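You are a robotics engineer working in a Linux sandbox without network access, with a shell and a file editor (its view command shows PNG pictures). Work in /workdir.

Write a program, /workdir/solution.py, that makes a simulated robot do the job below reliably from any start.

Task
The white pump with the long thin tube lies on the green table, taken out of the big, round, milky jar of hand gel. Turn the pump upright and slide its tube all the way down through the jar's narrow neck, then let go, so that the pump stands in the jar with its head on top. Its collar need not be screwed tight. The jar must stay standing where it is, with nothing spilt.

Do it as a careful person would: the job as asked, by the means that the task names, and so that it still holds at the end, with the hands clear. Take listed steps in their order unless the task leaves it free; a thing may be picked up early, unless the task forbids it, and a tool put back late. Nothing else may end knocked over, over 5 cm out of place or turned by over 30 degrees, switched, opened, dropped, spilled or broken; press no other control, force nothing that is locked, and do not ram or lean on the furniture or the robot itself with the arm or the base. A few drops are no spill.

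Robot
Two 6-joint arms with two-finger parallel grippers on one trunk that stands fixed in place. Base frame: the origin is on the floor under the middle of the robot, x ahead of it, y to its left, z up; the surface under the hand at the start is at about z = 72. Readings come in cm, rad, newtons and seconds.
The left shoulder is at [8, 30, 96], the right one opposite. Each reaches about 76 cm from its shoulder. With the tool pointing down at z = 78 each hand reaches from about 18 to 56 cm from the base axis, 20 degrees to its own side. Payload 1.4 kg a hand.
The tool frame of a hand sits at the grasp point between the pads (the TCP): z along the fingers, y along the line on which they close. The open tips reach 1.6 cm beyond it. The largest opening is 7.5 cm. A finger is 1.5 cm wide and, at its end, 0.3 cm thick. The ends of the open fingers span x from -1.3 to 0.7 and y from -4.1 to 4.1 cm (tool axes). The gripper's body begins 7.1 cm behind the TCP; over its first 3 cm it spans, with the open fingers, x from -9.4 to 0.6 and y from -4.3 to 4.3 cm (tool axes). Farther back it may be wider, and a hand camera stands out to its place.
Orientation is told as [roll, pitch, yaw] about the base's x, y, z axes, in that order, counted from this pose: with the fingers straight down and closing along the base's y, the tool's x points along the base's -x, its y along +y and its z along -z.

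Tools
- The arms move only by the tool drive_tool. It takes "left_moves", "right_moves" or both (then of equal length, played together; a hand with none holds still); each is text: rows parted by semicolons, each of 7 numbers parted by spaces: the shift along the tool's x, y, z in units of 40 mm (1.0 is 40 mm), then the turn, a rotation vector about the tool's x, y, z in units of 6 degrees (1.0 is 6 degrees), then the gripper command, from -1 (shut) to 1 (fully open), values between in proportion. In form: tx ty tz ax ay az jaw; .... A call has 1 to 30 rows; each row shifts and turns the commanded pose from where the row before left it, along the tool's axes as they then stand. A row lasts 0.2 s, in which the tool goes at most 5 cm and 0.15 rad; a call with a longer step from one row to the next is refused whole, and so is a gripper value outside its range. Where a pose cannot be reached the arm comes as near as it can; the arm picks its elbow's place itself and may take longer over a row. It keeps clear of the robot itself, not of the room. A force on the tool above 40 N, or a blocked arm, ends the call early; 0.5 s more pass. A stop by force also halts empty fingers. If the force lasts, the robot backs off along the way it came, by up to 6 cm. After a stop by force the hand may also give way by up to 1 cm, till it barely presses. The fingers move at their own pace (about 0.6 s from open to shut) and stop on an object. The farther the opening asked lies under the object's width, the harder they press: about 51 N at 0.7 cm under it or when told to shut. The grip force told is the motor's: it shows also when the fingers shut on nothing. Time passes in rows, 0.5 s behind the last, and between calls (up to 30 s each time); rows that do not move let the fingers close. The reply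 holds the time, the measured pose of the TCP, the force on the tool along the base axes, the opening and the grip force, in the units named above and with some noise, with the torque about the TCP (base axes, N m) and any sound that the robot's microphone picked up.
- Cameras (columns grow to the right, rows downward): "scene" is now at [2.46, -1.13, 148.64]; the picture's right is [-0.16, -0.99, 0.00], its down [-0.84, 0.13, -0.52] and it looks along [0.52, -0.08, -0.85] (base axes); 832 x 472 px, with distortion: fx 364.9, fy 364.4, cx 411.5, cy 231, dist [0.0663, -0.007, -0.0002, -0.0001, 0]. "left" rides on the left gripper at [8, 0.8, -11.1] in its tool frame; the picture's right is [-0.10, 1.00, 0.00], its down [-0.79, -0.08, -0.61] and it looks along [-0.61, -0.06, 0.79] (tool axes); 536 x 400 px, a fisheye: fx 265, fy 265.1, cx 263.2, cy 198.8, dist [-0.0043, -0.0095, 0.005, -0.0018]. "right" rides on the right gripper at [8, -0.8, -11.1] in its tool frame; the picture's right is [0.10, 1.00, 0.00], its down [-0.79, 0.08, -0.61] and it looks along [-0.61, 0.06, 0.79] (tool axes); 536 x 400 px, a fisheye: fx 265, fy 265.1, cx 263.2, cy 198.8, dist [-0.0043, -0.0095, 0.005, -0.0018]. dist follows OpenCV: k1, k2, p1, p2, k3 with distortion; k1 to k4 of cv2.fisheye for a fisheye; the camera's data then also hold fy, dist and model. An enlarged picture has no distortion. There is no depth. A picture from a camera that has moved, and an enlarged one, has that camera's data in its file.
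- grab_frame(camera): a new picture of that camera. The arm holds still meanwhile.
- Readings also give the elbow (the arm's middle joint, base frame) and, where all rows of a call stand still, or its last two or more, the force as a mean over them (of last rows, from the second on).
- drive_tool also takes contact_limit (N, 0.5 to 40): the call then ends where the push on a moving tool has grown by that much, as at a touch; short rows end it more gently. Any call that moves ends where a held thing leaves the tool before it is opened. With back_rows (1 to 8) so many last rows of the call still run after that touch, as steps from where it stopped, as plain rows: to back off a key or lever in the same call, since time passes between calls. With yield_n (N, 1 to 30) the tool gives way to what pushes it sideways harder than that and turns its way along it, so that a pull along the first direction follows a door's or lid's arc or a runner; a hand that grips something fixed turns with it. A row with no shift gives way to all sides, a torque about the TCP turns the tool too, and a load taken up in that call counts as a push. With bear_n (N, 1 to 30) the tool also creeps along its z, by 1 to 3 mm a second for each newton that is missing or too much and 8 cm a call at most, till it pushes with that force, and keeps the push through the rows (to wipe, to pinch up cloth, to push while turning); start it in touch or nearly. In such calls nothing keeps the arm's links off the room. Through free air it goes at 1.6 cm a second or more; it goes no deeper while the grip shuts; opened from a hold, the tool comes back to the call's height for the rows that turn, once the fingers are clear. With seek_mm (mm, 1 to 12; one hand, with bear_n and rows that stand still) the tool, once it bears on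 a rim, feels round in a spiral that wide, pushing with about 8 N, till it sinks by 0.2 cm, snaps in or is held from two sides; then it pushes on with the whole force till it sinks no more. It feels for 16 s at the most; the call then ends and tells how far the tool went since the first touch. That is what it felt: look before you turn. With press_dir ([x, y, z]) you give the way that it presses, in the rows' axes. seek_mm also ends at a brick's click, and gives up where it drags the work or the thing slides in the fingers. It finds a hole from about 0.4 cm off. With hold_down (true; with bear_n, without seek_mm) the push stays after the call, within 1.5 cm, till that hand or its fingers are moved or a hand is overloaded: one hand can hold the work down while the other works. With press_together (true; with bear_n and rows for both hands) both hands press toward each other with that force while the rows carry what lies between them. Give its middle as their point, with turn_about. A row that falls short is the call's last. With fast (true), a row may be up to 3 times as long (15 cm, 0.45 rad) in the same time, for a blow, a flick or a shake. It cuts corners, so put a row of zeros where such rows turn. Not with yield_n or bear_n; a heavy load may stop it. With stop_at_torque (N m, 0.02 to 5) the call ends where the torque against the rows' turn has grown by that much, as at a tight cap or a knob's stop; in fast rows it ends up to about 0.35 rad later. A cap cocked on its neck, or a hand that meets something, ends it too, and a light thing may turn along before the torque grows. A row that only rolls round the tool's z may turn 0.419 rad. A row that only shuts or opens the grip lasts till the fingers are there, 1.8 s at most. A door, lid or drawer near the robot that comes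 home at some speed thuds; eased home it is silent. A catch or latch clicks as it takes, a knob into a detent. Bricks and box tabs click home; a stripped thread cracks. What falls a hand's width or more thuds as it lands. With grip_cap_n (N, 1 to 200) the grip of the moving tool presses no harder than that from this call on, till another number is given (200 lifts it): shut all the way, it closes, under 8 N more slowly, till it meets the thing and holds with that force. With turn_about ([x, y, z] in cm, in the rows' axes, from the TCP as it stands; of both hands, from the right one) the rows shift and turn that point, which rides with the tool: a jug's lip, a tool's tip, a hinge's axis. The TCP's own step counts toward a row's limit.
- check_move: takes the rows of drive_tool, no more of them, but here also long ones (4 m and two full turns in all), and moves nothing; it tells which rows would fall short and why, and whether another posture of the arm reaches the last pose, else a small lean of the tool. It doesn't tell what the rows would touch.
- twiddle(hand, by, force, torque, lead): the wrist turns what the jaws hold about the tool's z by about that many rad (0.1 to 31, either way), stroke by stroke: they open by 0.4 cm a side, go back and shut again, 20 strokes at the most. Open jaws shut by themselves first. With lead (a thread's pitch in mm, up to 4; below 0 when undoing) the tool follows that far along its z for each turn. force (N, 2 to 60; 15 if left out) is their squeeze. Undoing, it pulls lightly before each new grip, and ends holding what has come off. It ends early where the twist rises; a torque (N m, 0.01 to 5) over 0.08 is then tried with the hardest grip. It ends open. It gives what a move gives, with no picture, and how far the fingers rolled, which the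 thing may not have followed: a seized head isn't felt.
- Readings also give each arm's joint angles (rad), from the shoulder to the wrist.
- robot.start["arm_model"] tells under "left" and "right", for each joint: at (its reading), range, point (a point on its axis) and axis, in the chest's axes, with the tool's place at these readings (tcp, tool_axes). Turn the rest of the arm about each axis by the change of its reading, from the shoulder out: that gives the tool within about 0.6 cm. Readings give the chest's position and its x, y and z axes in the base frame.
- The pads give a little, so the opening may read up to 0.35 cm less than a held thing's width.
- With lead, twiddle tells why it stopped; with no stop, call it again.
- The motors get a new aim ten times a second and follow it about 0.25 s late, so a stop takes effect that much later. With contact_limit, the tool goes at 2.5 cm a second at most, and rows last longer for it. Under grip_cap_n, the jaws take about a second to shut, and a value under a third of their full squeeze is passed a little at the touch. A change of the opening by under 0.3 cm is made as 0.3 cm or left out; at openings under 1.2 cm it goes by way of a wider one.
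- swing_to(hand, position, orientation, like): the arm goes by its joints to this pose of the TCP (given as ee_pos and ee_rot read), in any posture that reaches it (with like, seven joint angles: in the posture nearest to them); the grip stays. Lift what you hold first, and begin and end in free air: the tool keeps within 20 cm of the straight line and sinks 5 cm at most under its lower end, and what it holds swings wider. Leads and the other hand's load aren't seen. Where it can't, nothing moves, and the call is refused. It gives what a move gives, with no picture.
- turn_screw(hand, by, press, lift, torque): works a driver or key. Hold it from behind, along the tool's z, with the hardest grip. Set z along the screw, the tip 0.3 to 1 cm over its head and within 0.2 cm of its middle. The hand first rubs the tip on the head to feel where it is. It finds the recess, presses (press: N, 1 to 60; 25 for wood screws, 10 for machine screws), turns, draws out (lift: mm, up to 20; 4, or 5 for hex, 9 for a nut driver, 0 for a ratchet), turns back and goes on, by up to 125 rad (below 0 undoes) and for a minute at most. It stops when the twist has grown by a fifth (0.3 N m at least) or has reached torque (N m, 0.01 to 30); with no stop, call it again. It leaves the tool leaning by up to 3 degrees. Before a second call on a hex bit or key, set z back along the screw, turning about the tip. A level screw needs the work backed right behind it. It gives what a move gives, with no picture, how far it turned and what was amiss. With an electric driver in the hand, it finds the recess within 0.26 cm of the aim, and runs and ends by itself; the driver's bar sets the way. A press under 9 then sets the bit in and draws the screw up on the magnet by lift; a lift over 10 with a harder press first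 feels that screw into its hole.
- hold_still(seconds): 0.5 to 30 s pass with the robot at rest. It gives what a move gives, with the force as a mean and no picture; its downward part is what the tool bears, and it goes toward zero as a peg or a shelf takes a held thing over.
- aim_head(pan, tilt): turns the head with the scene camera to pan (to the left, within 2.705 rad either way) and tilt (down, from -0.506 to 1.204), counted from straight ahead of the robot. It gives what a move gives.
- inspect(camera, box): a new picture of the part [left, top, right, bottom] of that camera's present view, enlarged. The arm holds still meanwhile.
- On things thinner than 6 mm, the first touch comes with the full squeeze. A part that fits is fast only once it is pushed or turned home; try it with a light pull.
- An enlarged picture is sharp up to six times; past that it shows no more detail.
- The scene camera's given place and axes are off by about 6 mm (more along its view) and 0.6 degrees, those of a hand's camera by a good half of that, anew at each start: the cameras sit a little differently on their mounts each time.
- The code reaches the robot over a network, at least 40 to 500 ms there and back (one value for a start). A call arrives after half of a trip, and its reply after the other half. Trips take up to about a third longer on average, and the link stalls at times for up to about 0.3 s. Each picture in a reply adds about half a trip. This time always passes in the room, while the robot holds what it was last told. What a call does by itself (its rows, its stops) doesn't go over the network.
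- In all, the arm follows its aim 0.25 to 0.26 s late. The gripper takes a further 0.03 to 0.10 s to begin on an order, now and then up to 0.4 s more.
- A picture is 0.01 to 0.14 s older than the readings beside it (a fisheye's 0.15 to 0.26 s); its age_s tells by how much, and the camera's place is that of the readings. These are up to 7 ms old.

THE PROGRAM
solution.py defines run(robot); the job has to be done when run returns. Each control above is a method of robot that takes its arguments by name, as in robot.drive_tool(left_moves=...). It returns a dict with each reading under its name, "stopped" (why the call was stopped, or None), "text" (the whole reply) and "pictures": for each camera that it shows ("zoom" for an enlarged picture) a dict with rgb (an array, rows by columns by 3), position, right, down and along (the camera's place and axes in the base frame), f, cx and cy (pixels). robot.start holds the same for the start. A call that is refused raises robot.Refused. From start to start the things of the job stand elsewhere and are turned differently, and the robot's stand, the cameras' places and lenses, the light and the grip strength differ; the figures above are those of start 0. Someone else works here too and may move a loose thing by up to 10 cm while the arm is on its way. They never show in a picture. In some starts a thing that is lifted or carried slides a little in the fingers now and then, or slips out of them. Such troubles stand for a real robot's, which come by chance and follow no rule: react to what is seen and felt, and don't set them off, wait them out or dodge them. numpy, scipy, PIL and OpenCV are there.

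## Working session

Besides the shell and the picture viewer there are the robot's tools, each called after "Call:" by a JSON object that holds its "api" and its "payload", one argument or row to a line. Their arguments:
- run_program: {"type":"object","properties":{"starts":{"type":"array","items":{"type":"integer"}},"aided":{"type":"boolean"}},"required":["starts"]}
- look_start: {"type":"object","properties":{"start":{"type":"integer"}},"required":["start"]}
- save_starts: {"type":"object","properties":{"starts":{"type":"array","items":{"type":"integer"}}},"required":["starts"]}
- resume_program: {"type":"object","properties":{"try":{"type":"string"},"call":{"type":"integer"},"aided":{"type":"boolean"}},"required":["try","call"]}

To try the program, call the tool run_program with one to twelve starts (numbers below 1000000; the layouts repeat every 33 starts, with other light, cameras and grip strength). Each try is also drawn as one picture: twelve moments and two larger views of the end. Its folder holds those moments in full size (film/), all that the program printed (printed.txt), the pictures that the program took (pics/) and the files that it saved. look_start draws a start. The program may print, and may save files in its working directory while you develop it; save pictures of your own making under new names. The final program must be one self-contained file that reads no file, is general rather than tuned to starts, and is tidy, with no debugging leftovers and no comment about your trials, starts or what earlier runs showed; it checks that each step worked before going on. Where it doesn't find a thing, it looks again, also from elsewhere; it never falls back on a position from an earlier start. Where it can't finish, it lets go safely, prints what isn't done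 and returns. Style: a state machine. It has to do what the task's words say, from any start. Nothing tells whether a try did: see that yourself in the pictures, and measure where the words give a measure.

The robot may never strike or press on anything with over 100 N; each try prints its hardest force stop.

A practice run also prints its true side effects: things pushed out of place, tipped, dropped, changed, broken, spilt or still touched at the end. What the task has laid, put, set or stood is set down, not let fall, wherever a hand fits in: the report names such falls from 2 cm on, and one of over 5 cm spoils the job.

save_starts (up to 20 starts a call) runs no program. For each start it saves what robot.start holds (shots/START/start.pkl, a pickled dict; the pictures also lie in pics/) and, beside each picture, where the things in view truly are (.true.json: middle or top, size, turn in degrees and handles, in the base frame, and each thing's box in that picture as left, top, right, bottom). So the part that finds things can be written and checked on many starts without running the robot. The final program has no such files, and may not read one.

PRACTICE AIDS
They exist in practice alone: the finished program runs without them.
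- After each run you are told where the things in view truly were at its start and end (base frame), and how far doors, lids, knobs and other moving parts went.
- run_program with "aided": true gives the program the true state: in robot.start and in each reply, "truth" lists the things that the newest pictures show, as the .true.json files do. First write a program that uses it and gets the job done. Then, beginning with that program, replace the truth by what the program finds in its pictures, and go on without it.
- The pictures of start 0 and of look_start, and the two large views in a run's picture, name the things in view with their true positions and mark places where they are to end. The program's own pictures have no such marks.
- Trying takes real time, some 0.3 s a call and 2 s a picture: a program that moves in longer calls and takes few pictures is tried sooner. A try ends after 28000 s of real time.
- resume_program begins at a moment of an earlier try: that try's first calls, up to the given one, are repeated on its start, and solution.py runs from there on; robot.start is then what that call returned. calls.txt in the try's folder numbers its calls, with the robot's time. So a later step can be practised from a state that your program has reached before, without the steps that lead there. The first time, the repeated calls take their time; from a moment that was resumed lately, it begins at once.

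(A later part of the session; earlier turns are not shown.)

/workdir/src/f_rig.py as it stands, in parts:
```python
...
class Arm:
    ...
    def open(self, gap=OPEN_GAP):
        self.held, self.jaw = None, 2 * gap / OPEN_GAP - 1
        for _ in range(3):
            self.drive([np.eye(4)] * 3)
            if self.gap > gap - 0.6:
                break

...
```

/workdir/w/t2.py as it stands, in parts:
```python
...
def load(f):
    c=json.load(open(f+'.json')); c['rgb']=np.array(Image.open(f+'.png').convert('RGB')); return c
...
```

```bash
cd /workdir && cat src/f_rig.py
```

```text
# ---------------------------------------------------------------- the robot

class Dropped(Exception):
    """The pump has left the hand that held it."""


class Blocked(Exception):
    """A move was cut short."""


class Arm:
    """One arm. held is the pump's pose in its hand, lead how far the command has run ahead of the tool."""

    def __init__(self, rig, name, side):
        self.rig, self.name, self.side = rig, name, side
        self.jaw = 1.0
        self.held, self.held_gap = None, 0.0
        self.lead = np.zeros(3)
        self.mount = Camera(rig.reading["pictures"][name]).moved(inv(self.pose))

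    @property
    def pose(self):
        turns, place = (self.rig.reading[self.name + key] for key in ("_ee_rot", "_ee_pos"))
        return pose(Rotation.from_euler("xyz", turns).as_matrix() @ HOME, place)

    @property
    def gap(self):
        return max(self.rig.reading[self.name + "_finger_gap"], 0.0)

    def balls(self, T=None):
        T = self.pose if T is None else T
        balls = arm_balls(self.side, T, self.gap)
        return balls if self.held is None else np.vstack([balls, placed(T @ self.held, PUMP_BALLS)])

    def hulls(self):
        return hand_hulls(self.pose, self.gap)

    def drive(self, steps, **options):
        rows = [(*step[:3, 3] / 4, *turn_vector(step[:3, :3]) / rad(6), self.jaw) for step in steps]
        options[self.name + "_moves"] = ";".join(" ".join("%.4f" % v for v in row) for row in rows)
        self.rig.reading = self.rig.robot.drive_tool(**options)

    def follow(self, poses, **options):
        """Drives through the poses, counted from where the tool is read to be."""
        steps = [inv(A) @ B for A, B in zip([self.pose] + poses, poses)]
        for first in range(0, len(steps), 30):
            self.drive(steps[first:first + 30], **options)
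            self.rig.check_grips()
            if self.rig.reading["stopped"]:
                self.lead = np.zeros(3)
                raise Blocked(self.rig.reading["stopped"])
        self.lead = self.lead + poses[-1][:3, 3] - self.pose[:3, 3]

    def move(self, goal, step=1.5, within=0.3, tries=1):
        """Goes straight to the goal; further tries make up for what friction leaves undone."""
        for _ in range(tries):
            self.follow(straight(self.pose, goal, step, 0.06))
            if norm(self.pose[:3, 3] - goal[:3, 3]) < within:
                break

    def touch(self, goal):
        """Goes slowly toward the goal until something is in the way."""
        with contextlib.suppress(Blocked):
            self.follow(straight(self.pose, goal, 0.5, 0.06), contact_limit=10)

    def back_off(self):
        self.move(backed(self.pose, BACK_OFF))

    def open(self, gap=OPEN_GAP):
        self.held, self.jaw = None, 2 * gap / OPEN_GAP - 1
        for _ in range(3):
            self.drive([np.eye(4)] * 3)
            if self.gap > gap - 0.6:
                break

    def shut(self):
        self.jaw = -1.0
        self.drive([np.eye(4)] * 4)

    def hold(self, held):
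        self.held, self.held_gap = held, self.gap


class Rig:
    """The robot's arms and cameras."""

    def __init__(self, robot):
        self.robot, self.reading = robot, robot.start
        self.left, self.right = Arm(self, "left", LEFT), Arm(self, "right", RIGHT)
        self.arms = {"left": self.left, "right": self.right}
        self.head = Camera(robot.start["pictures"]["scene"])

    @property
    def holder(self):
        return next((arm for arm in self.arms.values() if arm.held is not None), None)

    def other(self, arm):
        return self.right if arm is self.left else self.left

    def check_grips(self):
        arm = self.holder
        if arm is not None and arm.gap < min(arm.held_gap, 0.5) / 2:
            arm.held = None
            raise Dropped("the pump slipped out of the %s hand" % arm.name)

    def aim_head(self, pan, tilt):
        self.reading = self.robot.aim_head(pan=pan, tilt=tilt)
        self.head = self.picture("scene")
        return self.head

    def picture(self, name):
        hulls = self.left.hulls() + self.right.hulls()
        return View(self.robot.grab_frame(camera=name)["pictures"][name], hulls)

    def close_up(self, name, points, margin):
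        """An enlarged picture of the points, with margin cm around them."""
        camera = self.arms[name].mount.moved(self.arms[name].pose) if name in self.arms else self.head
        uv, size = camera.project(points), np.array([camera.width, camera.height])
        half = np.ptp(uv, axis=0) / 2 + margin * camera.pixels_per_cm(np.mean(points, 0))
        shape = np.array([1.0, 1.0]) if name in self.arms else size / size[1]
        half = shape * np.clip((half / shape).max(), size[1] / 12, size[1] / 2 - 1)
        middle = np.clip((uv.min(0) + uv.max(0)) / 2, half, size - half)
        box = [int(v) for v in (*(middle - half), *(middle + half))]
        hulls = self.left.hulls() + self.right.hulls()
        return View(self.robot.inspect(camera=name, box=box)["pictures"]["zoom"], hulls)
```

```bash
cd /workdir && cat src/g_job.py
```

```text
# ---------------------------------------------------------------- the job

HEAD_AIMS = [(0.0, 0.85), (0.4, 0.95), (-0.4, 0.95), (0.0, 0.65)]
GOOD_MATCH, SURE_MATCH = 0.42, 0.55
PUMP_ENDS = [[0, 0, TUBE_TIP], [0, 0, 5]]
LOOSE, ON_TABLE = (2, 2, 2, 0.15, 0.15, 0.15), (0.4, 0.4, 0.001, 0.0001, 0.0001, 0.0001)


def polished(view, pump, match, spread):
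    """Searches more finely around a weak fit of the pump; gives its pose, or None if it stays poor."""
    for _ in range(2):
        if match < SURE_MATCH:
            pump, match = locate([view], PUMP, pump, pump[:3, 3], spread, 1.5, 3, 1.5)
    return pump if match > GOOD_MATCH else None


class JarLost(Exception):
    """The jar is no longer where it was seen."""


class Stuck(Exception):
    """The job cannot be finished."""


class Job:
    """The state machine: each state is a method that returns the name of the next."""

    MOST_VISITS = {"regrip": 3, "lay_down": 3, "withdraw": 4, "recover": 6, "seat": 14}

    def __init__(self, robot):
        self.rig = Rig(robot)
        self.left, self.right = self.rig.left, self.rig.right
        self.troubles = (Dropped, Blocked, JarLost, robot.Refused)
        self.visits = collections.Counter()
        self.room = self.jar = None
        self.drift = np.zeros(3)  # how far the work at its neck has shifted the jar
        self.pump = None  # its pose while no hand holds it
        self.in_neck = False  # whether its tube is in or just over the neck
        self.seen = None  # its pose from the right hand's reading, such that it is true to the jar
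        self.fixes = {}  # for each camera the motion that makes it true to the jar
        self.hold = self.azimuth = self.take_pose = None
        self.tried_offers, self.tried_watches = [], []

    def run(self):
        state = "survey"
        try:
            while state != "done":
                state = self.step(state)
            print("Done: the pump stands in the jar.")
        except Stuck as reason:
            print("Not done: the pump is not known to stand in the jar, as %s." % reason)
            self.let_go()

    def step(self, state):
        self.visits[state] += 1
        if self.visits[state] > self.MOST_VISITS.get(state, 9):
            raise Stuck("the step '%s' was needed too often" % state)
        try:
            return getattr(self, state)()
        except self.troubles as reason:
            print("Trouble in the step '%s': %s" % (state, reason))
            return "recover"

    # ---- moving

    def travel(self, arm, goal):
        """Goes to the goal by the first route that keeps clear of the room, the pump and the other arm."""
        others = self.rig.other(arm).balls()
        if self.pump is not None:
            others = np.vstack([others, placed(self.pump, PUMP_BALLS)])

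        def clearance(T):
            balls = arm.balls(T)
            return min(self.room.clearance(balls, self.jar), ball_distance(balls, others))

        start, routes = arm.pose, [[]]
        for height in (92, 100, 108, 116):
            up, over = raised(arm.side, start, height), raised(arm.side, goal, height)
            routes += [[over], [up], [up, over]]
        routes.append([up, parked(arm.side), over])
        enough, scored = min(6.0, clearance(start) - 0.3, clearance(goal) - 0.3), []
        for route in routes:
            stops = [start] + route + [goal]
            path = [T for A, B in zip(stops, stops[1:]) for T in joint_path(arm.side, A, B)]
            gaps = np.array([clearance(T) for T in path])
            scored.append((gaps.min() - 0.1 * np.maximum(6.0 - gaps, 0).sum(), path))
            if gaps.min() >= enough and (gaps < 3).sum() <= 4:
                scored = scored[-1:]
                break
        arm.follow(best_of(scored))
        arm.move(goal)

    def park(self, arm):
        """Takes the hand up and out of the head camera's way."""
        if arm.held is None:
            arm.jaw = 1.0
        if norm(arm.pose[:3, 3] - parked(arm.side)[:3, 3]) < 2:
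            return
        if self.room is not None:
            self.travel(arm, parked(arm.side))
            return
        lift = next((h for h in range(12, 0, -1) if slack(arm.side, shifted(arm.pose, h * UP)) > 0.03), 0)
        arm.move(shifted(arm.pose, lift * UP), step=2.5)
        up = raised(arm.side, arm.pose, 110)
        arm.follow(joint_path(arm.side, arm.pose, up) + joint_path(arm.side, up, parked(arm.side)))

    def post_watch(self):
        """Sets the left hand's camera beside the jar, at a place not yet tried."""
        held = self.hold if self.right.held is None else self.seen
        poses = [self.right.pose] + [over_jar(held, self.jar, self.azimuth, height) for height in (SEATED, HOVER)]
        others = np.vstack([self.right.balls(T) for T in poses])
        watch = plan_watch(self.left.mount, self.room, self.jar, self.rig.head.eye, others, self.tried_watches)
        if watch is None:
            raise Stuck("the left hand finds no place to watch the jar from")
        self.tried_watches.append(watch)
        self.fixes.pop("left", None)
        self.left.jaw = 1.0
        self.travel(self.left, watch)
        self.view_by_jar("left", NECK_TOP, self.right.pose)

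    def grip_collar(self, pump, take, most_turn):
        """The right hand closes in on the collar by its own camera and grips it; tells whether it has it."""
        right = self.right
        for distance in (4.5, 0.0):
            right.move(backed(collar_grasp(take, self.hold, pump, most_turn), distance), 1.2, 0.2, tries=3)
            pump = self.see_from_hand(right, pump, 1.5, 3)
            if pump is None:
                return False
        goal = collar_grasp(take, self.hold, pump, most_turn)
        if norm(goal[:3, 3] - right.pose[:3, 3]) > 0.25:
            right.move(goal, within=0.15, tries=3)
        if norm(goal[:3, 3] - right.pose[:3, 3]) > 0.7:
            return False
        held = inv(right.pose) @ pump
        right.shut()
        if abs(right.gap - COLLAR_GAP) > 0.6:
            right.open()
            return False
        right.hold(held)
        return True

    def steer(self, height):
        """Moves the held pump to stand upright on the jar's axis with its collar's top at that height."""
        pump = self.right.pose @ self.seen
        goal = turned(self.right.pose, turn_onto(pump[:3, 2], UP), pump[:3, 3])
        self.right.move(shifted(goal, self.jar[:3, 3] + height * UP - pump[:3, 3]), 1.0, 0.2, tries=2)

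    def nudge(self, goal, sink):
        """One small step to over the goal, with the collar's rim a little lower than it has come so far."""
        rim_now, rim_goal = (apply(T @ self.seen, COLLAR_RIM * UP) for T in (self.right.pose, goal))
        self.right.follow(straight(self.right.pose, shifted(goal, (rim_now[2] - sink - rim_goal[2]) * UP), 2.0, 0.14))

    def lift_off(self):
        """Tries a light pull and tells whether the collar left the neck: one that is home would take the jar along."""
        right = self.right
        start, lead = right.pose, right.lead
        if (start @ self.seen)[2, 3] > TABLE_Z + SEATED + 2.5:
            return True
        for pull in (2.2, 1.0):
            right.move(shifted(right.pose, pull * UP))
            if right.pose[2, 3] > start[2, 3] + 1.1:
                return True
        right.move(shifted(right.pose, lead - right.lead))
        return False

    # ---- seeing

    def see_jar(self, view):
        """Finds the jar in the head camera's view and measures it in a close-up; tells whether it is there."""
        jar, match = find_jar(view)
        if match < 0.3:
            return False
        close = self.rig.close_up("scene", jar_marks(jar), 4)
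        jar, match = locate([close], GEL, jar, jar[:3, 3], (3, 3, 0.5, 0.008, 0.008, 0.001), 2.0, 0)
        if match < GOOD_MATCH:
            return False
        self.jar = pose(np.eye(3), [*apply(jar, NECK_TOP * UP)[:2], TABLE_Z])
        self.fixes = {"scene": self.jar @ inv(jar)}
        return True

    def see_lying_pump(self, name, view):
        """The pose of the pump on the table in that camera's view, or None."""
        spread = (3, 3, 0.4, 0.05, 0.05, 0.2) if name == "scene" else (3, 3, 2, 0.12, 0.12, 0.2)
        found = []
        for collar, azimuth in pump_candidates(view):
            guesses = [lying_pose(collar, azimuth, head_down) for head_down in (True, False)]
            close = self.rig.close_up(name, apply(guesses[0], PUMP_ENDS), 6)
            close.hulls.append(gel_hull(self.jar))
            for guess in guesses:
                pump, match = locate([close], PUMP, guess, guess[:3, 3], spread, 4.0, 6)
                found.append((min(match, agreement([close], PUMP[1:], pump) + 0.1), pump))
            if max(match for match, _ in found) > SURE_MATCH:
                break
        return best_of((match, pump) for match, pump in found if match > GOOD_MATCH)

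    def hand_view(self, arm):
        view = self.rig.picture(arm.name)
        view.hulls.append(gel_hull(self.jar))
        return view

    def see_from_hand(self, arm, expected, distance, lean, spread=LOOSE):
        """The pump's pose by the hand's own camera, true to that hand; None if it isn't there."""
        view = self.hand_view(arm)
        return polished(view, *locate([view], PUMP, expected, expected[:3, 3], spread, distance, lean), spread)

    def see_swung(self, holder, distance):
        """The held pump by the right hand's camera, however it has swung between the pads; None if it isn't seen."""
        view, grip, found = self.hand_view(self.right), holder.pose, []
        for swing in rad((0, 20, -20, 40, -40, 60, -60, 80, -80)):
            expected = turned(grip @ holder.held, turn(swing * grip[:3, 1]), grip[:3, 3])
            found.append(locate([view], PUMP, expected, expected[:3, 3], LOOSE, distance, 12))
            if found[-1][1] > SURE_MATCH:
                break
        return polished(view, *max(found, key=lambda fit: fit[1]), LOOSE)

    def see_in_hand(self):
        """Looks how the pump now sits in the right hand."""
        pump = self.see_swung(self.right, 2.0 if abs(self.right.gap - COLLAR_GAP) < 0.6 else 4.5)
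        if pump is not None:
            held = inv(self.right.pose) @ pump
            self.seen = self.seen @ inv(self.right.held) @ held
            self.right.held = held

    def view_by_jar(self, name, height, hand):
        """A close-up of the jar, with the camera's pose set right by the jar; hand is the right hand's pose."""
        known, fix = name in self.fixes, self.fixes.get(name, np.eye(4))
        view = self.rig.close_up(name, apply(inv(fix), jar_marks(self.jar, height)), 2.0 if known else 5.0).moved(fix)
        hiding = hand_hulls(hand, self.right.gap) + forearm_hulls(RIGHT, hand)
        view.hulls = hiding + hand_hulls(fix @ self.left.pose, self.left.gap)
        if known:
            jar, match = locate([view], GEL, self.jar, self.jar[:3, 3], ON_TABLE, 1.5, 0)
        else:
            jar, match = locate([view], GEL, self.jar, view.eye, (1.2, 1.2, 1.2, 0.08, 0.08, 0.08), 5.5, 6)
        if match < GOOD_MATCH:
            raise JarLost("the %s camera does not find the jar where it was" % name)
        if name == "scene":
            shift = (jar - self.jar)[:3, 3] * [1, 1, 0]
            self.jar, self.drift = shifted(self.jar, shift), self.drift + shift
        self.fixes[name] = self.jar @ inv(jar) @ fix
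        view = view.moved(self.jar @ inv(jar))
        view.hulls = hiding + hand_hulls(self.fixes[name] @ self.left.pose, self.left.gap) + [gel_hull(self.jar)]
        return view

    def see_over_jar(self, widely=False):
        """The held pump's pose, true to the jar, from the head camera and the left hand's camera; or None.

        A narrow search stays close to the last sight, as the hand may hide the pump from one of them.
        """
        for wide in (widely, True):
            spread, distance, lean = ((1, 1, 1, 0.08, 0.08, 0.08), 3.5, 9) if wide else ((0.2,) * 3 + (0.03,) * 3, 1.5, 3)
            expected = self.right.pose @ self.seen
            hand = expected @ inv(self.right.held)
            views = [self.view_by_jar(name, expected[2, 3] - TABLE_Z + 5, hand) for name in ("scene", "left")]
            pump, match = locate(views, PUMP, expected, expected[:3, 3], spread, distance, lean, 1.5)
            if match > GOOD_MATCH:
                self.seen = inv(self.right.pose) @ pump
                return pump
            self.see_in_hand()
        return None

    def off_axis(self, pump):
        """How far the pump's axis passes from the middle of the neck."""
        crossing = pump[:3, 3] + pump[:3, 2] * (TABLE_Z + NECK_TOP - pump[2, 3]) / pump[2, 2]
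        return norm(crossing[:2] - self.jar[:2, 3])

    def known_balls(self):
        """Covers what the head camera sees that is no clutter: the jar, the pump and the arms."""
        known = [placed(self.jar, np.array([[0, 0, h, 7.5] for h in (1, 5, 10, 15)]))]
        if self.pump is not None:
            known.append(placed(self.pump, PUMP_BALLS + [0, 0, 0, 1.2]))
        for arm in (self.left, self.right):
            shoulder, elbow = skeleton(arm.side, joints_for(arm.side, parked(arm.side)))[1][:2]
            known += [arm.balls() + [0, 0, 0, 2], np.c_[np.linspace(shoulder - 8 * UP, elbow, 8), np.full(8, 7.5)]]
        return np.vstack(known)

    # ---- states

    def survey(self):
        """Finds the jar, the clutter and the pump, and chooses how to hold it for the jar's sake."""
        self.park(self.left)
        self.park(self.right)
        lying, overview = self.rig.holder is None and not self.in_neck, None
        for pan, tilt in HEAD_AIMS:
            overview = self.rig.aim_head(pan, tilt)
            if self.see_jar(overview):
                if lying:
                    self.pump = self.see_lying_pump("scene", overview)
                if not lying or self.pump is not None:
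                    break
        else:
            overview = self.rig.aim_head(*HEAD_AIMS[0])
            if not self.see_jar(overview):
                raise Stuck("the jar was not found")
        self.room = Room(overview, self.known_balls())
        plan = plan_insertion([collar_hold(dip) for dip in rad(range(-15, 31, 5))], self.room, self.jar, overview.eye)
        if plan is None:
            raise Stuck("the jar is out of reach")
        self.hold, self.azimuth = plan
        if lying:
            return "search" if self.pump is None else "pick"
        return {self.left: "offer", self.right: "hover", None: "check"}[self.rig.holder]

    def search(self):
        """Looks for the pump with the hands' cameras, which see behind things."""
        for arm in (self.left, self.right):
            self.travel(arm, lookout(arm.side))
            self.pump = self.see_lying_pump(arm.name, self.rig.picture(arm.name))
            self.park(arm)
            if self.pump is not None:
                return "pick"
        raise Stuck("the pump was not found")

    def pick(self):
        """Takes the lying pump by its tube, checking its place twice on the way."""
        for arm, flipped in itertools.product((self.left, self.right), (False, True)):
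            grasp = plan_pick(arm.side, self.pump, self.room, self.jar, flipped)
            if grasp is not None:
                break
        else:
            raise Stuck("no hand can get at the pump")
        self.travel(arm, look_pose(tube_grasp(self.pump, *grasp), flipped))
        pump = self.see_from_hand(arm, self.pump, 4.5, 9)
        if pump is None:
            return "survey"
        arm.jaw = 2 * PICK_GAP / OPEN_GAP - 1
        arm.move(backed(tube_grasp(pump, *grasp), 3.5), tries=2)
        pump = self.see_from_hand(arm, pump, 1.5, 0, (0.5, 0.5, 0.5, 0.01, 0.01, 0.03))
        if pump is not None:
            arm.move(tube_grasp(pump, *grasp), 0.8, 0.2, tries=3)
            arm.shut()
            if 0.1 < arm.gap < 1.0:
                arm.hold(inv(arm.pose) @ pump)
                self.pump = None
                arm.move(shifted(backed(arm.pose, 3), 4 * UP))
                return "offer" if arm is self.left else "lay_down"
            arm.open(PICK_GAP)
        arm.back_off()
        return "survey"

    def lay_down(self):
        """Lays the held pump on a free spot of the table, to take it anew."""
        arm = self.rig.holder
        self.park(self.rig.other(arm))
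        plan = plan_lay(arm.side, arm.held, self.room, self.jar)
        if plan is None:
            raise Stuck("there is no spot to lay it down")
        self.travel(arm, plan[0])
        arm.touch(plan[1])
        self.pump = arm.pose @ arm.held
        arm.open(min(arm.gap + 4, OPEN_GAP))
        arm.back_off()
        return "survey"

    def offer(self):
        """The left hand holds the pump up, head on top, where the right hand can take it."""
        plan = plan_handover(self.left.held, self.hold, self.room, self.jar, self.tried_offers)
        if plan is None:
            return "lay_down"
        give, self.take_pose = plan
        self.tried_offers.append(give)
        self.park(self.right)
        self.travel(self.left, give)
        self.travel(self.right, backed(self.take_pose, LOOK_FROM))
        return "take"

    def take(self):
        """The right hand grips the collar; then the left hand lets go."""
        left, right = self.left, self.right
        pump = self.see_swung(left, 6.5)
        if pump is None:
            return "offer"
        was, now = left.held[:3, 2], left.pose[:3, :3].T @ pump[:3, 2]
        swing = wrap(np.arctan2(now[0], now[2]) - np.arctan2(was[0], was[2]))
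        if abs(swing) > rad(18):
            left.held = pose(turn([0, swing, 0]), 0) @ left.held
            return "offer"
        if not self.grip_collar(pump, self.take_pose, rad(20)):
            right.move(backed(self.take_pose, LOOK_FROM))
            return "offer" if self.visits["take"] % 2 == 0 else "take"
        left.open(PICK_GAP)
        left.back_off()
        self.seen = right.held
        self.see_in_hand()
        return "hover"

    def hover(self):
        """Brings the left hand's camera beside the jar, and the pump upright over the neck."""
        plan = plan_insertion([self.seen], self.room, self.jar, self.rig.head.eye)
        if plan is None:
            return "lay_down"
        self.azimuth = plan[1]
        self.post_watch()
        self.travel(self.right, over_jar(self.seen, self.jar, self.azimuth, HOVER))
        return "aim"

    def aim(self):
        """Sets the tube's tip just over the middle of the neck."""
        self.in_neck = True
        pump = self.see_over_jar(widely=True)
        for _ in range(5):
            if pump is None:
                break
            above = pump[2, 3] + TUBE_TIP - TABLE_Z - NECK_TOP
            if self.off_axis(pump) < 0.45 and angle_between(pump[:3, 2], UP) < rad(3) and above < 2.5:
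                return "lower"
            self.steer(NECK_TOP - TUBE_TIP + 1.5)
            pump = self.see_over_jar()
        return "withdraw"

    def lower(self):
        """Slides the tube down the neck in stages, until the collar is near it."""
        for height in (NECK_TOP - TUBE_TIP - 3, SEATED + 9, SEATED + 3.5):
            self.steer(height)
            pump = self.see_over_jar()
            if pump is None or self.off_axis(pump) > 1.7:
                return "withdraw"
        return "seat"

    def withdraw(self):
        """Draws the pump straight up, clear of the neck, for a new try."""
        if not self.lift_off():
            return "release"
        pump = self.right.pose @ self.seen
        goal = turned(self.right.pose, turn_onto(pump[:3, 2], UP), pump[:3, 3])
        self.right.move(shifted(goal, (TABLE_Z + HOVER - pump[2, 3]) * UP), tries=2)
        self.in_neck = False
        return "survey"

    def seat(self):
        """Dips the tilted collar's low edge beside the neck, draws it against the neck and rights it there.

        The collar fits too closely to be set straight down; this way the neck itself centres it.
        """
        right = self.right
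        way = plan_hook(self.seen, self.room, self.jar, self.azimuth, self.drift)

        def goal(offset, tilt, height=0.0):
            return at_neck(self.seen, self.jar, self.azimuth, way, offset, height, tilt)

        right.move(goal(0.6, HOOK_TILT, 1.6), tries=2)
        if self.see_over_jar() is None:
            return "withdraw"
        for height in (1.2, 0.8, 0.4):
            right.move(goal(0.6, HOOK_TILT, height))
        free_lead = right.lead
        with contextlib.suppress(Blocked):
            for height in (0.0, -0.35):
                right.move(goal(0.6, HOOK_TILT, height))
            for offset in (0.2, -0.1, -0.35, -0.4):
                self.nudge(goal(offset, HOOK_TILT), 0.05)
            for share in (0.7, 0.4, 0.15, 0):
                self.nudge(goal(-0.35, share * HOOK_TILT), 0.15)
            for _ in range(3):
                self.nudge(goal(0, 0), 0.4)
        right.move(shifted(right.pose, (free_lead - right.lead)[2] * UP))
        self.see_over_jar()
        proud = (right.pose @ self.seen)[2, 3] - TABLE_Z - SEATED
        if proud < 0.45 + 0.05 * self.visits["seat"] or not self.lift_off():
            return "release"
        return "withdraw" if self.see_over_jar() is None else "seat"

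    def release(self):
        """Lets go and takes the right hand away."""
        self.pump = shifted(self.jar, SEATED * UP)
        self.right.open()
        if norm(self.right.pose[:3, 3] - self.pump[:3, 3]) < 12:
            self.right.back_off()
        self.park(self.right)
        return "check"

    def check(self):
        """Makes sure that the pump stands upright in the jar, all the way down."""
        expected = shifted(self.jar, SEATED * UP)
        for again in (False, True):
            if again or "left" not in self.fixes:
                self.post_watch()
            views = [self.view_by_jar(name, SEATED + 7, self.right.pose) for name in ("scene", "left")]
            pump, match = locate(views, PUMP, expected, expected[:3, 3], (1, 1, 1, 0.2, 0.2, 0.2), 2.0, 27)
            if min(match, agreement(views, PUMP[2:], pump)) > GOOD_MATCH:
                break
        else:
            self.pump, self.in_neck = None, False
            return "survey"
        self.pump = pump
        if pump[2, 3] > TABLE_Z + SEATED + 0.55 or angle_between(pump[:3, 2], UP) > rad(8):
            return "regrip"
        self.park(self.left)
        return "done"

    def regrip(self):
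        """Takes the pump that sits on top of the neck by its collar again and lifts it a little."""
        right = self.right
        take = plan_regrip(self.pump, self.hold, self.room, self.jar, self.azimuth)
        self.travel(right, backed(take, BACK_OFF))
        pump = self.see_from_hand(right, self.pump, 4.5, 12)
        if pump is None or not self.grip_collar(pump, take, 0):
            return "release"
        self.seen, self.pump = inv(right.pose) @ self.pump, None
        if not self.lift_off():
            return "release"
        self.see_in_hand()
        return "withdraw" if self.see_over_jar(widely=True) is None else "seat"

    def recover(self):
        """After a stop, a slip or a lost jar: gets the hands clear, to start over with what they hold."""
        if self.in_neck and self.right.held is not None:
            return "withdraw"
        for arm in (self.left, self.right):
            if arm.held is None and self.room is not None and norm(arm.pose[:3, 3] - parked(arm.side)[:3, 3]) > 8:
                arm.open()
                arm.back_off()
        return "survey"

    def let_go(self):
        """Sets the pump down, on the neck if its tube is there, and takes the hands away."""
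        with contextlib.suppress(Stuck, *self.troubles):
            if self.right.held is not None and self.in_neck:
                self.right.touch(shifted(self.right.pose, (TABLE_Z + SEATED - (self.right.pose @ self.seen)[2, 3]) * UP))
                self.release()
            elif self.rig.holder is not None:
                self.lay_down()
        for arm in (self.left, self.right):
            with contextlib.suppress(*self.troubles):
                if arm.held is not None:
                    arm.touch(shifted(arm.pose, (TABLE_Z - arm.balls()[:, 2].min()) * UP))
                arm.open()
                self.park(arm)


def run(robot):
    Job(robot).run()
```

```bash
cd /workdir && cat w/faults.py && cat mk.sh mkf.sh && cat src/z_debug.py && cat w/t10.py w/seats.py w/sum.py w/sub.py; ls; ls tries 2>/dev/null | tail -40
```

```text
# ---- fault injection, development only
PLAN=PLAN_HERE
_step2=Job.step
def drop(job,arm):
    j=arm.jaw; arm.jaw=0.9; arm.drive([np.eye(4)]*4); arm.jaw=j; arm.drive([np.eye(4)]*4); say('  FAULT dropped from',arm.name,arm.pose[:3,3])
def step2(self,state):
    if 'fault' not in CUR or CUR.get('fjob') is not self:
        c=[t for t in self.rig.robot.start['truth'] if t['name']=='hand gel pump jar'][0]['centre']
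        k=min(PLAN,key=lambda k:np.hypot(k[0]-c[0],k[1]-c[1])); CUR['fault']=PLAN[k]; CUR['fjob']=self; print('FAULT',PLAN[k])
    f=CUR['fault']; first=self.visits[state]==0
    if first:
        if f=='slipL' and state=='take': drop(self,self.left)
        if f=='slipL0' and state=='offer': drop(self,self.left)
        if f=='slipR' and state=='hover': drop(self,self.right)
        if f in('slipNeck','loopNeck') and state=='lower': drop(self,self.right)
        if f=='slipHover' and state=='aim': drop(self,self.right)
        if f=='pump8' and state=='pick': self.pump=shifted(self.pump,np.array([-5,6.,0]))
        if f=='pump4' and state=='pick': self.pump=turned(shifted(self.pump,np.array([-2.5,3.,0])),turn(UP*0.3),self.pump[:3,3])
        if f=='jar3' and state=='offer': self.jar=shifted(self.jar,np.array([-2,2.2,0]))
        if f=='jar8' and state=='offer': self.jar=shifted(self.jar,np.array([2,7.5,0]))
        if f=='unseated' and state=='seat':
            self.visits['seat']+=1; self.right.move(at_neck(self.seen,self.jar,self.azimuth,0,0.7,0.2,0),tries=3); return 'release'
        if f=='pullseated' and state=='release' and self.visits['withdraw']==0: state='withdraw'
        if f=='search' and state=='pick' and self.visits['search']==0: self.pump=None; state='search'
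        if f=='stuckR' and state=='hover': raise Stuck('test')
        if f=='stuckL' and state=='take': raise Stuck('test')
        if f=='stuckNeck' and state=='seat': raise Stuck('test')
        if f=='withdraw' and state=='seat' and self.visits['withdraw']==0: state='withdraw'
        if f=='layR' and state=='hover' and self.visits['lay_down']==0: state='lay_down'
    return _step2(self,state)
Job.step=step2

# ---- seat loop
NLOOP=15
def _steps(a,b,c,pull=-0.35): return [(o,1,a) for o in (0.2,-0.1,pull,pull-0.05)]+[(pull,s,b) for s in (0.7,0.4,0.15,0)]+[(0,0,c)]*3
VARIANTS={'A':dict(cap=0,steps=_steps(.05,.15,.4)),'B':dict(cap=0.4,steps=_steps(.05,.15,.4)),'C':dict(cap=0.4,deep=-0.8,steps=_steps(.05,.2,.3))}
def seat2(self):
    if not CUR['fault'].startswith('loop'): return _seat(self)
    k=CUR['k']=CUR.get('k',-1)+1; name=list(VARIANTS)[k%len(VARIANTS)]; V=VARIANTS[name]
    right=self.right; way=plan_hook(self.seen,self.room,self.jar,self.azimuth,self.drift)
    def goal(offset,tilt,height=0.0): return at_neck(self.seen,self.jar,self.azimuth,way,offset,height,tilt)
    right.move(goal(0.6,HOOK_TILT,1.6),tries=2)
    if self.see_over_jar() is None: return 'withdraw'
    for height in (1.2,0.8,0.4): right.move(goal(0.6,HOOK_TILT,height))
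    free_lead=right.lead; low=[np.inf]; d0=self.drift.copy(); stop=''
    def nudge(g,sink):
        rim_now,rim_goal=(apply(T@self.seen,COLLAR_RIM*UP) for T in (right.pose,g))
        low[0]=min(low[0],rim_now[2]); z=max(low[0],rim_now[2]-V['cap'])
        right.follow(straight(right.pose,shifted(g,(z-sink-rim_goal[2])*UP),2.0,0.14))
    try:
        for height in (0.0,V.get('deep',-0.35)): right.move(goal(0.6,HOOK_TILT,height))
        for offset,share,sink in V['steps']: nudge(goal(offset,share*HOOK_TILT),sink)
    except Blocked as e: stop=str(e)[30:70]
    right.move(shifted(right.pose,(free_lead-right.lead)[2]*UP))
    self.see_over_jar(); proud=(right.pose@self.seen)[2,3]-TABLE_Z-SEATED
    tp=_tp()
    say('RESULT',name,'proud %.2f'%proud,'true %.2f'%(tp[2,3]-72-SEATED if tp is not None else 9),'aside %.0f'%np.degrees(wrap(way-self.azimuth)),'drag %.2f'%norm(self.drift-d0),'drift',self.drift[:2],'gap',right.gap,stop)
    self.visits['seat']=1
    if k+1>=NLOOP and proud<0.5: return 'release'
    ok=self.lift_off()
    for _ in range(3):
        if ok: break
        say('LIFT failed'); right.move(turned(right.pose,turn(heading(way)*0.1*(-1)**_),right.pose[:3,3])); ok=self.lift_off()
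    if not ok or k>NLOOP+4: return 'release'
    return 'withdraw' if self.see_over_jar() is None else 'seat'
_seat=Job.seat; Job.seat=seat2
_run3=run
def run(robot):
    CUR.pop('k',None); _run3(robot)
#!/bin/bash
cd /workdir
if [ "$1" = final ]; then cat src/[a-y]_*.py > solution.py; else cat src/[a-z]_*.py > solution.py; fi
python3 -c "import ast;ast.parse(open('solution.py').read())"; wc -l solution.py; date
#!/bin/bash
cd /workdir; ./mk.sh; python3 - "$1" <<'P'
import sys,json,glob
plan={}
for a in sys.argv[1].split():
    s,f=a.split(':'); c=[t for t in json.load(open(f'shots/{int(s)%33}/pics/000_scene.true.json'))['things'] if t['name']=='hand gel pump jar'][0]['centre']
    plan[(c[0],c[1])]=f
open('solution.py','a').write('\n'+open('w/faults.py').read().replace('PLAN_HERE',repr(plan))); print(plan)
P

# ---- development only
import pickle, time, traceback
np.set_printoptions(precision=2, suppress=True, linewidth=200)
LOG=[]; TRUTH={}; CUR={}
def say(*a): print(*a,file=CUR['f'],flush=True)
def _tp():
    if 'pump collar' not in TRUTH: return None
    c=np.array(TRUTH['pump collar']['centre'])
    if 'hand gel spout' in TRUTH: a=unit(np.array(TRUTH['hand gel spout']['pivot'])-c)
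    elif 'hand gel pump' in TRUTH: a=unit(np.array(TRUTH['hand gel pump']['centre'])-c)
    else: return None
    return axis_pose(c+9.7*a,a)
def _tj():
    if 'hand gel pump jar' in TRUTH: return np.array(TRUTH['hand gel pump jar']['centre'])*[1,1,0]+72*UP
class Spy:
    def __init__(s,r): s.r=r; s.start=r.start; s.Refused=r.Refused; s.n=0
    def __getattr__(s,name):
        def call(**k):
            r=getattr(s.r,name)(**k); s.n+=1
            if r.get('truth') and r['pictures']:
                d={t['name']:t for t in r['truth']}
                if 'pump collar' in d:
                    for n in ('hand gel spout','hand gel pump'): TRUTH.pop(n,None)
                TRUTH.update(d)
            if name=='drive_tool':
                h='left' if 'left_moves' in k else 'right'
                extra=[l[:200] for l in r['text'].split('\n') if not l.startswith(('time_s','left_','right_','chest','head pan')) and 'joints allow' not in l and 'stops so far' not in l and l.strip()]
                if extra or r['stopped']: say('   !',s.n,h,r['time_s'],r['stopped'],extra,r[h+'_ee_pos'],'gap',r[h+'_finger_gap'])
                elif CUR['state']=='seat': say('     .',s.n,r[h+'_ee_pos'],r[h+'_contact_force'],r[h+'_finger_gap'])
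            return r
        return call
_locate=locate
def locate(views,drums,expected,pivot,spread,distance,lean,lean_step=3.0):
    t=time.time(); T,m=_locate(views,drums,expected,pivot,spread,distance,lean,lean_step)
    who=[f.name for f in traceback.extract_stack()[:-1] if not f.name.startswith('<')][-1]; job=CUR['job']
    if who=='find_jar': return T,m
    vs=[dict(rgb=v.rgb.astype(np.uint8),position=v.eye.copy(),right=v.T[:3,0],down=v.T[:3,1],along=v.T[:3,2],f=v.f[0],fy=v.f[1],cx=v.centre[0],cy=v.centre[1],model=v.model,dist=v.dist,hulls=list(v.hulls)) for v in views]
    for d,v in zip(vs,views):
        for old in LOG[-6:]:
            for o in old['views']:
                if o['rgb'].shape==d['rgb'].shape and np.array_equal(o['rgb'],d['rgb']): d['rgb']=o['rgb']
    LOG.append(dict(who=who,state=CUR['state'],views=vs,drums=drums,args=(expected,pivot,spread,distance,lean,lean_step),T=T,m=m,tp=_tp(),tj=_tj(),jar=job.jar,reading={k:v for k,v in job.rig.reading.items() if k not in('pictures','truth','text')}))
    s='  %d c%d %s %s m=%.2f d=%s %.1fdeg'%(len(LOG)-1,job.rig.robot.n,who,'P' if drums is not GEL else 'J',m,T[:3,3]-expected[:3,3],np.degrees(angle_between(T[:3,2],expected[:3,2])))
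    if drums is not GEL and len(views)>1:
        s+=' per %s head %.2f rel %s %s'%(np.array([agreement([v],drums,T) for v in views]),agreement(views,PUMP[2:],T),T[:3,3]-job.jar[:3,3],T[:2,2])
        if _tp() is not None and _tj() is not None: s+=' ERR %s %s'%(T[:3,3]-job.jar[:3,3]-_tp()[:3,3]+_tj(),(T-_tp())[:2,2])
    elif drums is not GEL and _tp() is not None: s+=' err %s %.1f'%((T-_tp())[:3,3],np.degrees(angle_between(T[:3,2],_tp()[:3,2])))
    say(s+' %.1fs'%(time.time()-t)); return T,m
_step=Job.step
def step(self,state):
    CUR['state']=state; CUR['seq'].append(state); say('STATE',state,'t',self.rig.reading['time_s'],'call',self.rig.robot.n,'gaps',self.left.gap,self.right.gap)
    n=_step(self,state)
    if state=='survey' and self.hold is not None: say('  jar',self.jar[:2,3],'true',_tj(),'pump',None if self.pump is None else (self.pump[:3,3],self.pump[:3,2]),'dip %.0f az %.0f'%(np.degrees(-np.arcsin(self.hold[2,2])),np.degrees(self.azimuth)))
    if state=='take' and self.right.held is not None: say('  held',self.right.held[:3,3],self.right.held[:3,2],'planned',self.hold[:3,3],self.hold[:3,2])
    return n
Job.step=step
def run(robot):
    CUR['f']=open('dbg.txt','w'); CUR['seq']=[]; LOG.clear(); TRUTH.clear()
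    CUR['job']=job=Job(Spy(robot))
    try: job.run()
    finally:
        pickle.dump(LOG,open('log.pkl','wb')); print(' '.join(CUR['seq']))
exec(open('/workdir/w/t6.py').read().split("if __name__")[0])
run=sys.argv[1]
s=int(run.split('start')[1])%33; B,J,P=bottle(s)
L=pickle.load(open(f'runs/{run}/log.pkl','rb')); st=L[0]['reading']
v=View(load_pic(sorted(glob.glob(f'runs/{run}/pics/*scene.png'))[1][:-4]))
balls=[arm_balls(k,rpose(st,h))+[0,0,0,2] for k,h in ((1,'left'),(-1,'right'))]
Je=L[1]['jar']
room=Room(v,np.vstack(balls+[placed(Je,np.array([[0,0,h,7.5] for h in (1,5,10,15)])),placed(P,PUMP_BALLS+[0,0,0,1.2])]))
print('jar',Je[:2,3])
def where(pump):
    for side,fl in itertools.product((LEFT,RIGHT),(False,True)):
        g=plan_pick(side,pump,room,Je,fl)
        if g is not None: return {(1,False):'L',(1,True):'l',(-1,False):'R',(-1,True):'r'}[side,fl]
    return '.'
for x in range(78,60,-4):
    row=''
    for y in range(22,-30,-8):
        cell=''
        for az in range(0,360,45):
            pump=lying_pose(np.array([x,y])+9.7*heading(rad(az))[:2],rad(az),True); b=placed(pump,PUMP_BALLS)
            if room.from_edge(np.array([[x,y,72.]]))<2 or room.from_edge(b[:1])<1 or room.from_jar(b,Je)<0 or room.from_clutter(b[2:]+[0,0,3,0])<-0.5: cell+=' '
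            else: cell+=where(pump)
        row+=cell+'|'
    print(x,row,flush=True)
import glob,re,sys,numpy as np
np.set_printoptions(precision=2,suppress=True,linewidth=200)
num=lambda s:np.array([float(x) for x in re.findall(r'-?\d+\.?\d*',s)])
rows=[]
for f in sorted(sum([glob.glob(f'runs/{r}_*/dbg.txt') for r in sys.argv[1:]],[])):
    t=open(f).read(); m=re.search(r'dip (-?\d+) az (-?\d+)',t)
    for blk in t.split('STATE ')[1:]:
        if not blk.startswith('seat'): continue
        L=blk.split('\n'); gap=num(L[0])[-1]
        S=[i for i,l in enumerate(L) if 'see_over_jar' in l]
        if len(S)<2: continue
        def rel(l): a=re.search(r'rel (\[.*?\]) (\[.*?\]) ERR (\[.*?\])',l); return (num(a[1])-num(a[3]),num(a[2]),num(a[3])) if a else (None,)*3
        r0,t0,e0=rel(L[S[0]]); r1,t1,e1=rel(L[S[1]])
        if r0 is None or r1 is None: continue
        P=[(num(re.findall(r'\[.*?\]',l)[0]),num(re.findall(r'\[.*?\]',l)[1])) for l in L[S[0]:S[1]] if l.startswith('     .')]
        if len(P)<10: continue
        w=t0/np.linalg.norm(t0); s=np.array([-w[1],w[0]]); base=P[0][0]*0
        p0=[num(re.findall(r'\[.*?\]',l)[0]) for l in L[:S[0]] if l.startswith('     .')]
        if not p0: continue
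        tr=np.array([p for p,_ in P])-p0[-1]+r0; F=np.array([f for _,f in P])
        ok=r1[2]<21.0
        print(f[5:-8].ljust(13),'OK ' if ok else 'BAD','gap',gap,'dip',m[1],'aside %4.0f'%((np.degrees(np.arctan2(w[1],w[0]))-int(m[2])+180)%360-180),'err al %.2f si %.2f z %.2f'%(e0[:2]@w,e0[:2]@s,e0[2]),'| at hook al %.2f si %.2f z %.2f'%(tr[4,:2]@w,tr[4,:2]@s,tr[4,2]),'| dz',(tr[5:16:2,2]-tr[4,2]),'Fal %.0f'%max(F[5:13,:2]@w),'end',np.array([r1[:2]@w,r1[:2]@s]))
import sys,re,glob,numpy as np
for d in sorted(glob.glob('/workdir/runs/'+sys.argv[1]+'_start*')):
    L=open(d+'/dbg.txt').read().split('\n'); st=None; ms={}; out=[]; errs=[]; F=[]
    for l in L:
        if l.startswith('STATE'): st=l.split()[1]
        m=re.match(r'  (\d+) c\d+ (\w+) (\w) m=([\d.]+)',l)
        if m: ms.setdefault({'see_lying_pump':'lying','see_from_hand':st,'see_swung':'sw','view_by_jar':'vj','see_over_jar':'oj','see_jar':'jar'}.get(m[2],m[2]),[]).append(float(m[4]))
        m=re.search(r'ERR \[(.*?)\]',l)
        if m: errs.append([float(x) for x in m[1].split()])
        if l.startswith('   !'): out.append(st+l[:170])
        if 'dip' in l: dip=l[l.index('dip'):]
        if ' check P' in l: ck=l[l.index('per'):l.index('per')+62]
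        m=re.match(r'     \. \d+ \[.*?\] \[(.*?)\]',l)
        if m: F.append(np.linalg.norm(eval(m[1])))
    print(d.split('/')[-1],dip,' '.join('%s %.2f'%(k,max(v) if k=='lying' else min(v)) for k,v in ms.items()),'| err',np.abs(errs).max(0).round(2) if errs else '','F %.0f'%max(F+[0]),'|',ck if 'check' in ms else '')
    for o in out[:4]: print('     ',o)
def sub(p,*pairs):
    p='/workdir/src/'+p; s=open(p).read()
    for a,b in pairs:
        assert a in s,(p,a)
        s=s.replace(a,b)
    open(p,'w').write(s)
mk.sh
mkf.sh
pics
runs
shots
solution.py
src
start0
w
```

```bash
cd /workdir && ls runs | sed 's/_start/ /' | awk '{a[$1]=a[$1]" "$2} END{for(k in a) print k, a[k]}' | sort; cat w/t6.py; python3 - <<'P'
import json
d=json.load(open('shots/3/pics/000_scene.true.json'))
for t in d['things']: print({k:v for k,v in t.items()})
P
ls shots
```

```text
003  0
004  0
005  0
006  0
007  1 16 21 22 28 6
008  28
009  28
010  21
011  21
012  21
013  21
014  21
015  1 21 28 6
016  16 21 22 31 6
017  22
018  10 15 18 19 20 29 30 8
019  0 19 2 3 4 5 7 8
020  42 44 45 46 47 50 56 57 58 59 60 65
021  0 2 4 5 7 8
022  100 101 102 103 104 105
023  0 1 10 11 12 13 14 15 16 3 6 9
024  2 29 3 5
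025  2 29 5
exec(open('/workdir/w/dev.py').read())
from PIL import Image
def load_pic(p):
    d=json.load(open(p+'.json')); d['rgb']=np.array(Image.open(p+'.png').convert('RGB')); return d
def bottle(s):
    tr=json.load(open(f'shots/{s}/pics/000_scene.true.json'))['things']
    b=[t for t in tr if t['name']=='spray bottle'][0]; c=np.array(b['centre']); a=heading(rad(b['yaw'])); c[2]=72
    B=[[*(c+k*a+h*UP),2.9] for h in np.arange(1,14,2) for k in (-1.6,0,1.6)]+[[*(c+h*UP),2.9-(h-14)*0.2] for h in np.arange(14,22)]
    B+=[[*(c-k*a+25.5*UP),1.5] for k in np.arange(-2.5,5.6)]+[[*(c-4*a+h*UP),1.0] for h in (21,23)]
    return np.array(B),true_jar(tr),true_pump(tr)
if __name__=='__main__':
  for run in sys.argv[1:]:
    s=int(run.split('start')[1]); B,J,P=bottle(s)
    L=pickle.load(open(f'runs/{run}/log.pkl','rb')); st=L[0]['reading']
    v=View(load_pic(sorted(glob.glob(f'runs/{run}/pics/*scene.png'))[1][:-4]))
    balls=[arm_balls(k,rpose(st,h))+[0,0,0,2] for k,h in ((1,'left'),(-1,'right'))]
    Je=L[1]['jar']
    room=Room(clutter_heights(v,np.vstack(balls+[placed(Je,np.array([[0,0,h,7.5] for h in (1,5,10,15)]))])))
    print(run,J[:2,3])
    for dip in (10,20,30,40):
        out=''
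        for az in range(30,121,10):
            h=collar_hold(rad(dip)); ps=[over_jar(h,J,rad(az),z) for z in (SEATED-1,SEATED+9,HOVER+1)]; ps.append(backed(ps[0],5))
            sl=slack(RIGHT,*ps)
            if slack(RIGHT,ps[0])<0: out+='%20s'%'-'; continue
            b=np.vstack([arm_balls(RIGHT,T) for T in ps[::3]]); be=b.copy(); be[:,:3]+=Je[:3,3]-J[:3,3]
            out+='  %3d:%5.2f %4.1f/%4.1f'%(az,sl,room.from_clutter(be),ball_distance(b,B))
        print(dip,out)
{'name': 'pump collar', 'centre': [60.1, 11.4, 75.9], 'size': [4.7, 4.7, 19.4], 'yaw': 78.0, 'tilt': 100, 'foot_top_z': [71.6, 80.2], 'box': [375, 180, 409, 227]}
{'name': 'hand gel pump jar', 'centre': [55.6, -18.2, 81.8], 'size': [12.8, 12.8, 19.7], 'yaw': -83.0, 'tilt': 0, 'foot_top_z': [72.0, 91.7], 'box': [474, 180, 536, 252]}
{'name': 'measuring jug', 'centre': [40.3, -33.2, 79.2], 'size': [17.3, 12.0, 14.5], 'yaw': -105.0, 'tilt': 0, 'foot_top_z': [72.0, 86.5], 'handles': [[38.2, -41.0, 80.0]], 'box': [532, 237, 624, 306]}
{'name': 'sixth empty oval bottle press disc', 'centre': [42.4, -52.3, 88.2], 'handles': [[42.5, -53.0, 88.4]], 'moves': 'turns', 'axis': [1.0, 0.09, 0.0], 'pivot': [42.4, -52.3, 88.1], 'now': 0.0, 'shut_open': [0.0, 22.0]}
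{'name': 'white cap', 'centre': [42.4, -52.3, 86.8], 'size': [2.6, 2.5, 2.2], 'yaw': 65.0, 'tilt': 0, 'foot_top_z': [85.6, 87.9], 'box': [669, 251, 680, 266]}
{'name': 'spray bottle', 'centre': [28.3, -11.3, 85.5], 'size': [11.1, 5.8, 27.0], 'yaw': 135.0, 'tilt': 0, 'foot_top_z': [72.0, 99.0], 'box': [453, 257, 523, 345]}
{'name': 'empty oval bottle', 'centre': [42.4, -52.3, 79.7], 'size': [6.5, 3.6, 15.4], 'yaw': 65.0, 'tilt': 0, 'foot_top_z': [72.0, 87.4], 'box': [627, 255, 678, 294]}
{'name': 'funnel', 'centre': [20.5, -43.1, 76.4], 'size': [9.4, 8.0, 8.8], 'yaw': 165.0, 'tilt': 0, 'foot_top_z': [72.0, 80.7], 'box': [604, 354, 650, 386]}
{'name': 'fourth empty oval bottle press disc', 'centre': [48.4, -58.3, 88.2], 'handles': [[47.9, -57.9, 88.4]], 'moves': 'turns', 'axis': [-0.63, -0.78, 0.0], 'pivot': [48.4, -58.3, 88.1], 'now': 0.0, 'shut_open': [0.0, 22.0]}
{'name': 'white cap', 'centre': [48.4, -58.3, 86.8], 'size': [2.6, 2.5, 2.2], 'yaw': 51.0, 'tilt': 0, 'foot_top_z': [85.6, 87.9]}
{'name': 'empty oval bottle', 'centre': [48.4, -58.3, 79.7], 'size': [6.5, 3.6, 15.4], 'yaw': 51.0, 'tilt': 0, 'foot_top_z': [72.0, 87.4], 'box': [646, 235, 688, 276]}
{'name': 'empty oval bottle', 'centre': [35.4, -59.4, 79.7], 'size': [6.5, 3.6, 15.4], 'yaw': 58.0, 'tilt': 0, 'foot_top_z': [72.0, 87.4]}
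{'name': 'kitchen scale', 'centre': [66.5, -43.8, 72.9], 'size': [17.0, 22.0, 1.8], 'yaw': 45.0, 'tilt': 0, 'foot_top_z': [72.0, 73.8], 'box': [539, 174, 630, 244]}
{'name': 'hand gel spout', 'centre': [69.0, 22.1, 72.8], 'handles': [[69.1, 22.0, 72.8]], 'moves': 'turns', 'axis': [0.84, 0.51, -0.17], 'pivot': [71.5, 18.3, 73.6], 'now': -0.0, 'shut_open': [-180.0, 180.0], 'box': [356, 174, 383, 192]}
{'name': 'empty oval bottle', 'centre': [41.4, -65.4, 79.7], 'size': [6.5, 3.6, 15.4], 'yaw': 44.0, 'tilt': 0, 'foot_top_z': [72.0, 87.4]}
{'name': 'second empty oval bottle press disc', 'centre': [54.4, -64.3, 88.2], 'handles': [[55.1, -64.3, 88.4]], 'moves': 'turns', 'axis': [-0.12, 0.99, 0.0], 'pivot': [54.4, -64.3, 88.1], 'now': -0.0, 'shut_open': [0.0, 22.0]}
0
1
10
11
12
13
14
15
16
17
18
19
2
20
21
22
23
24
25
26
27
28
29
3
30
31
32
33
34
35
36
37
38
39
4
5
6
7
8
9
```

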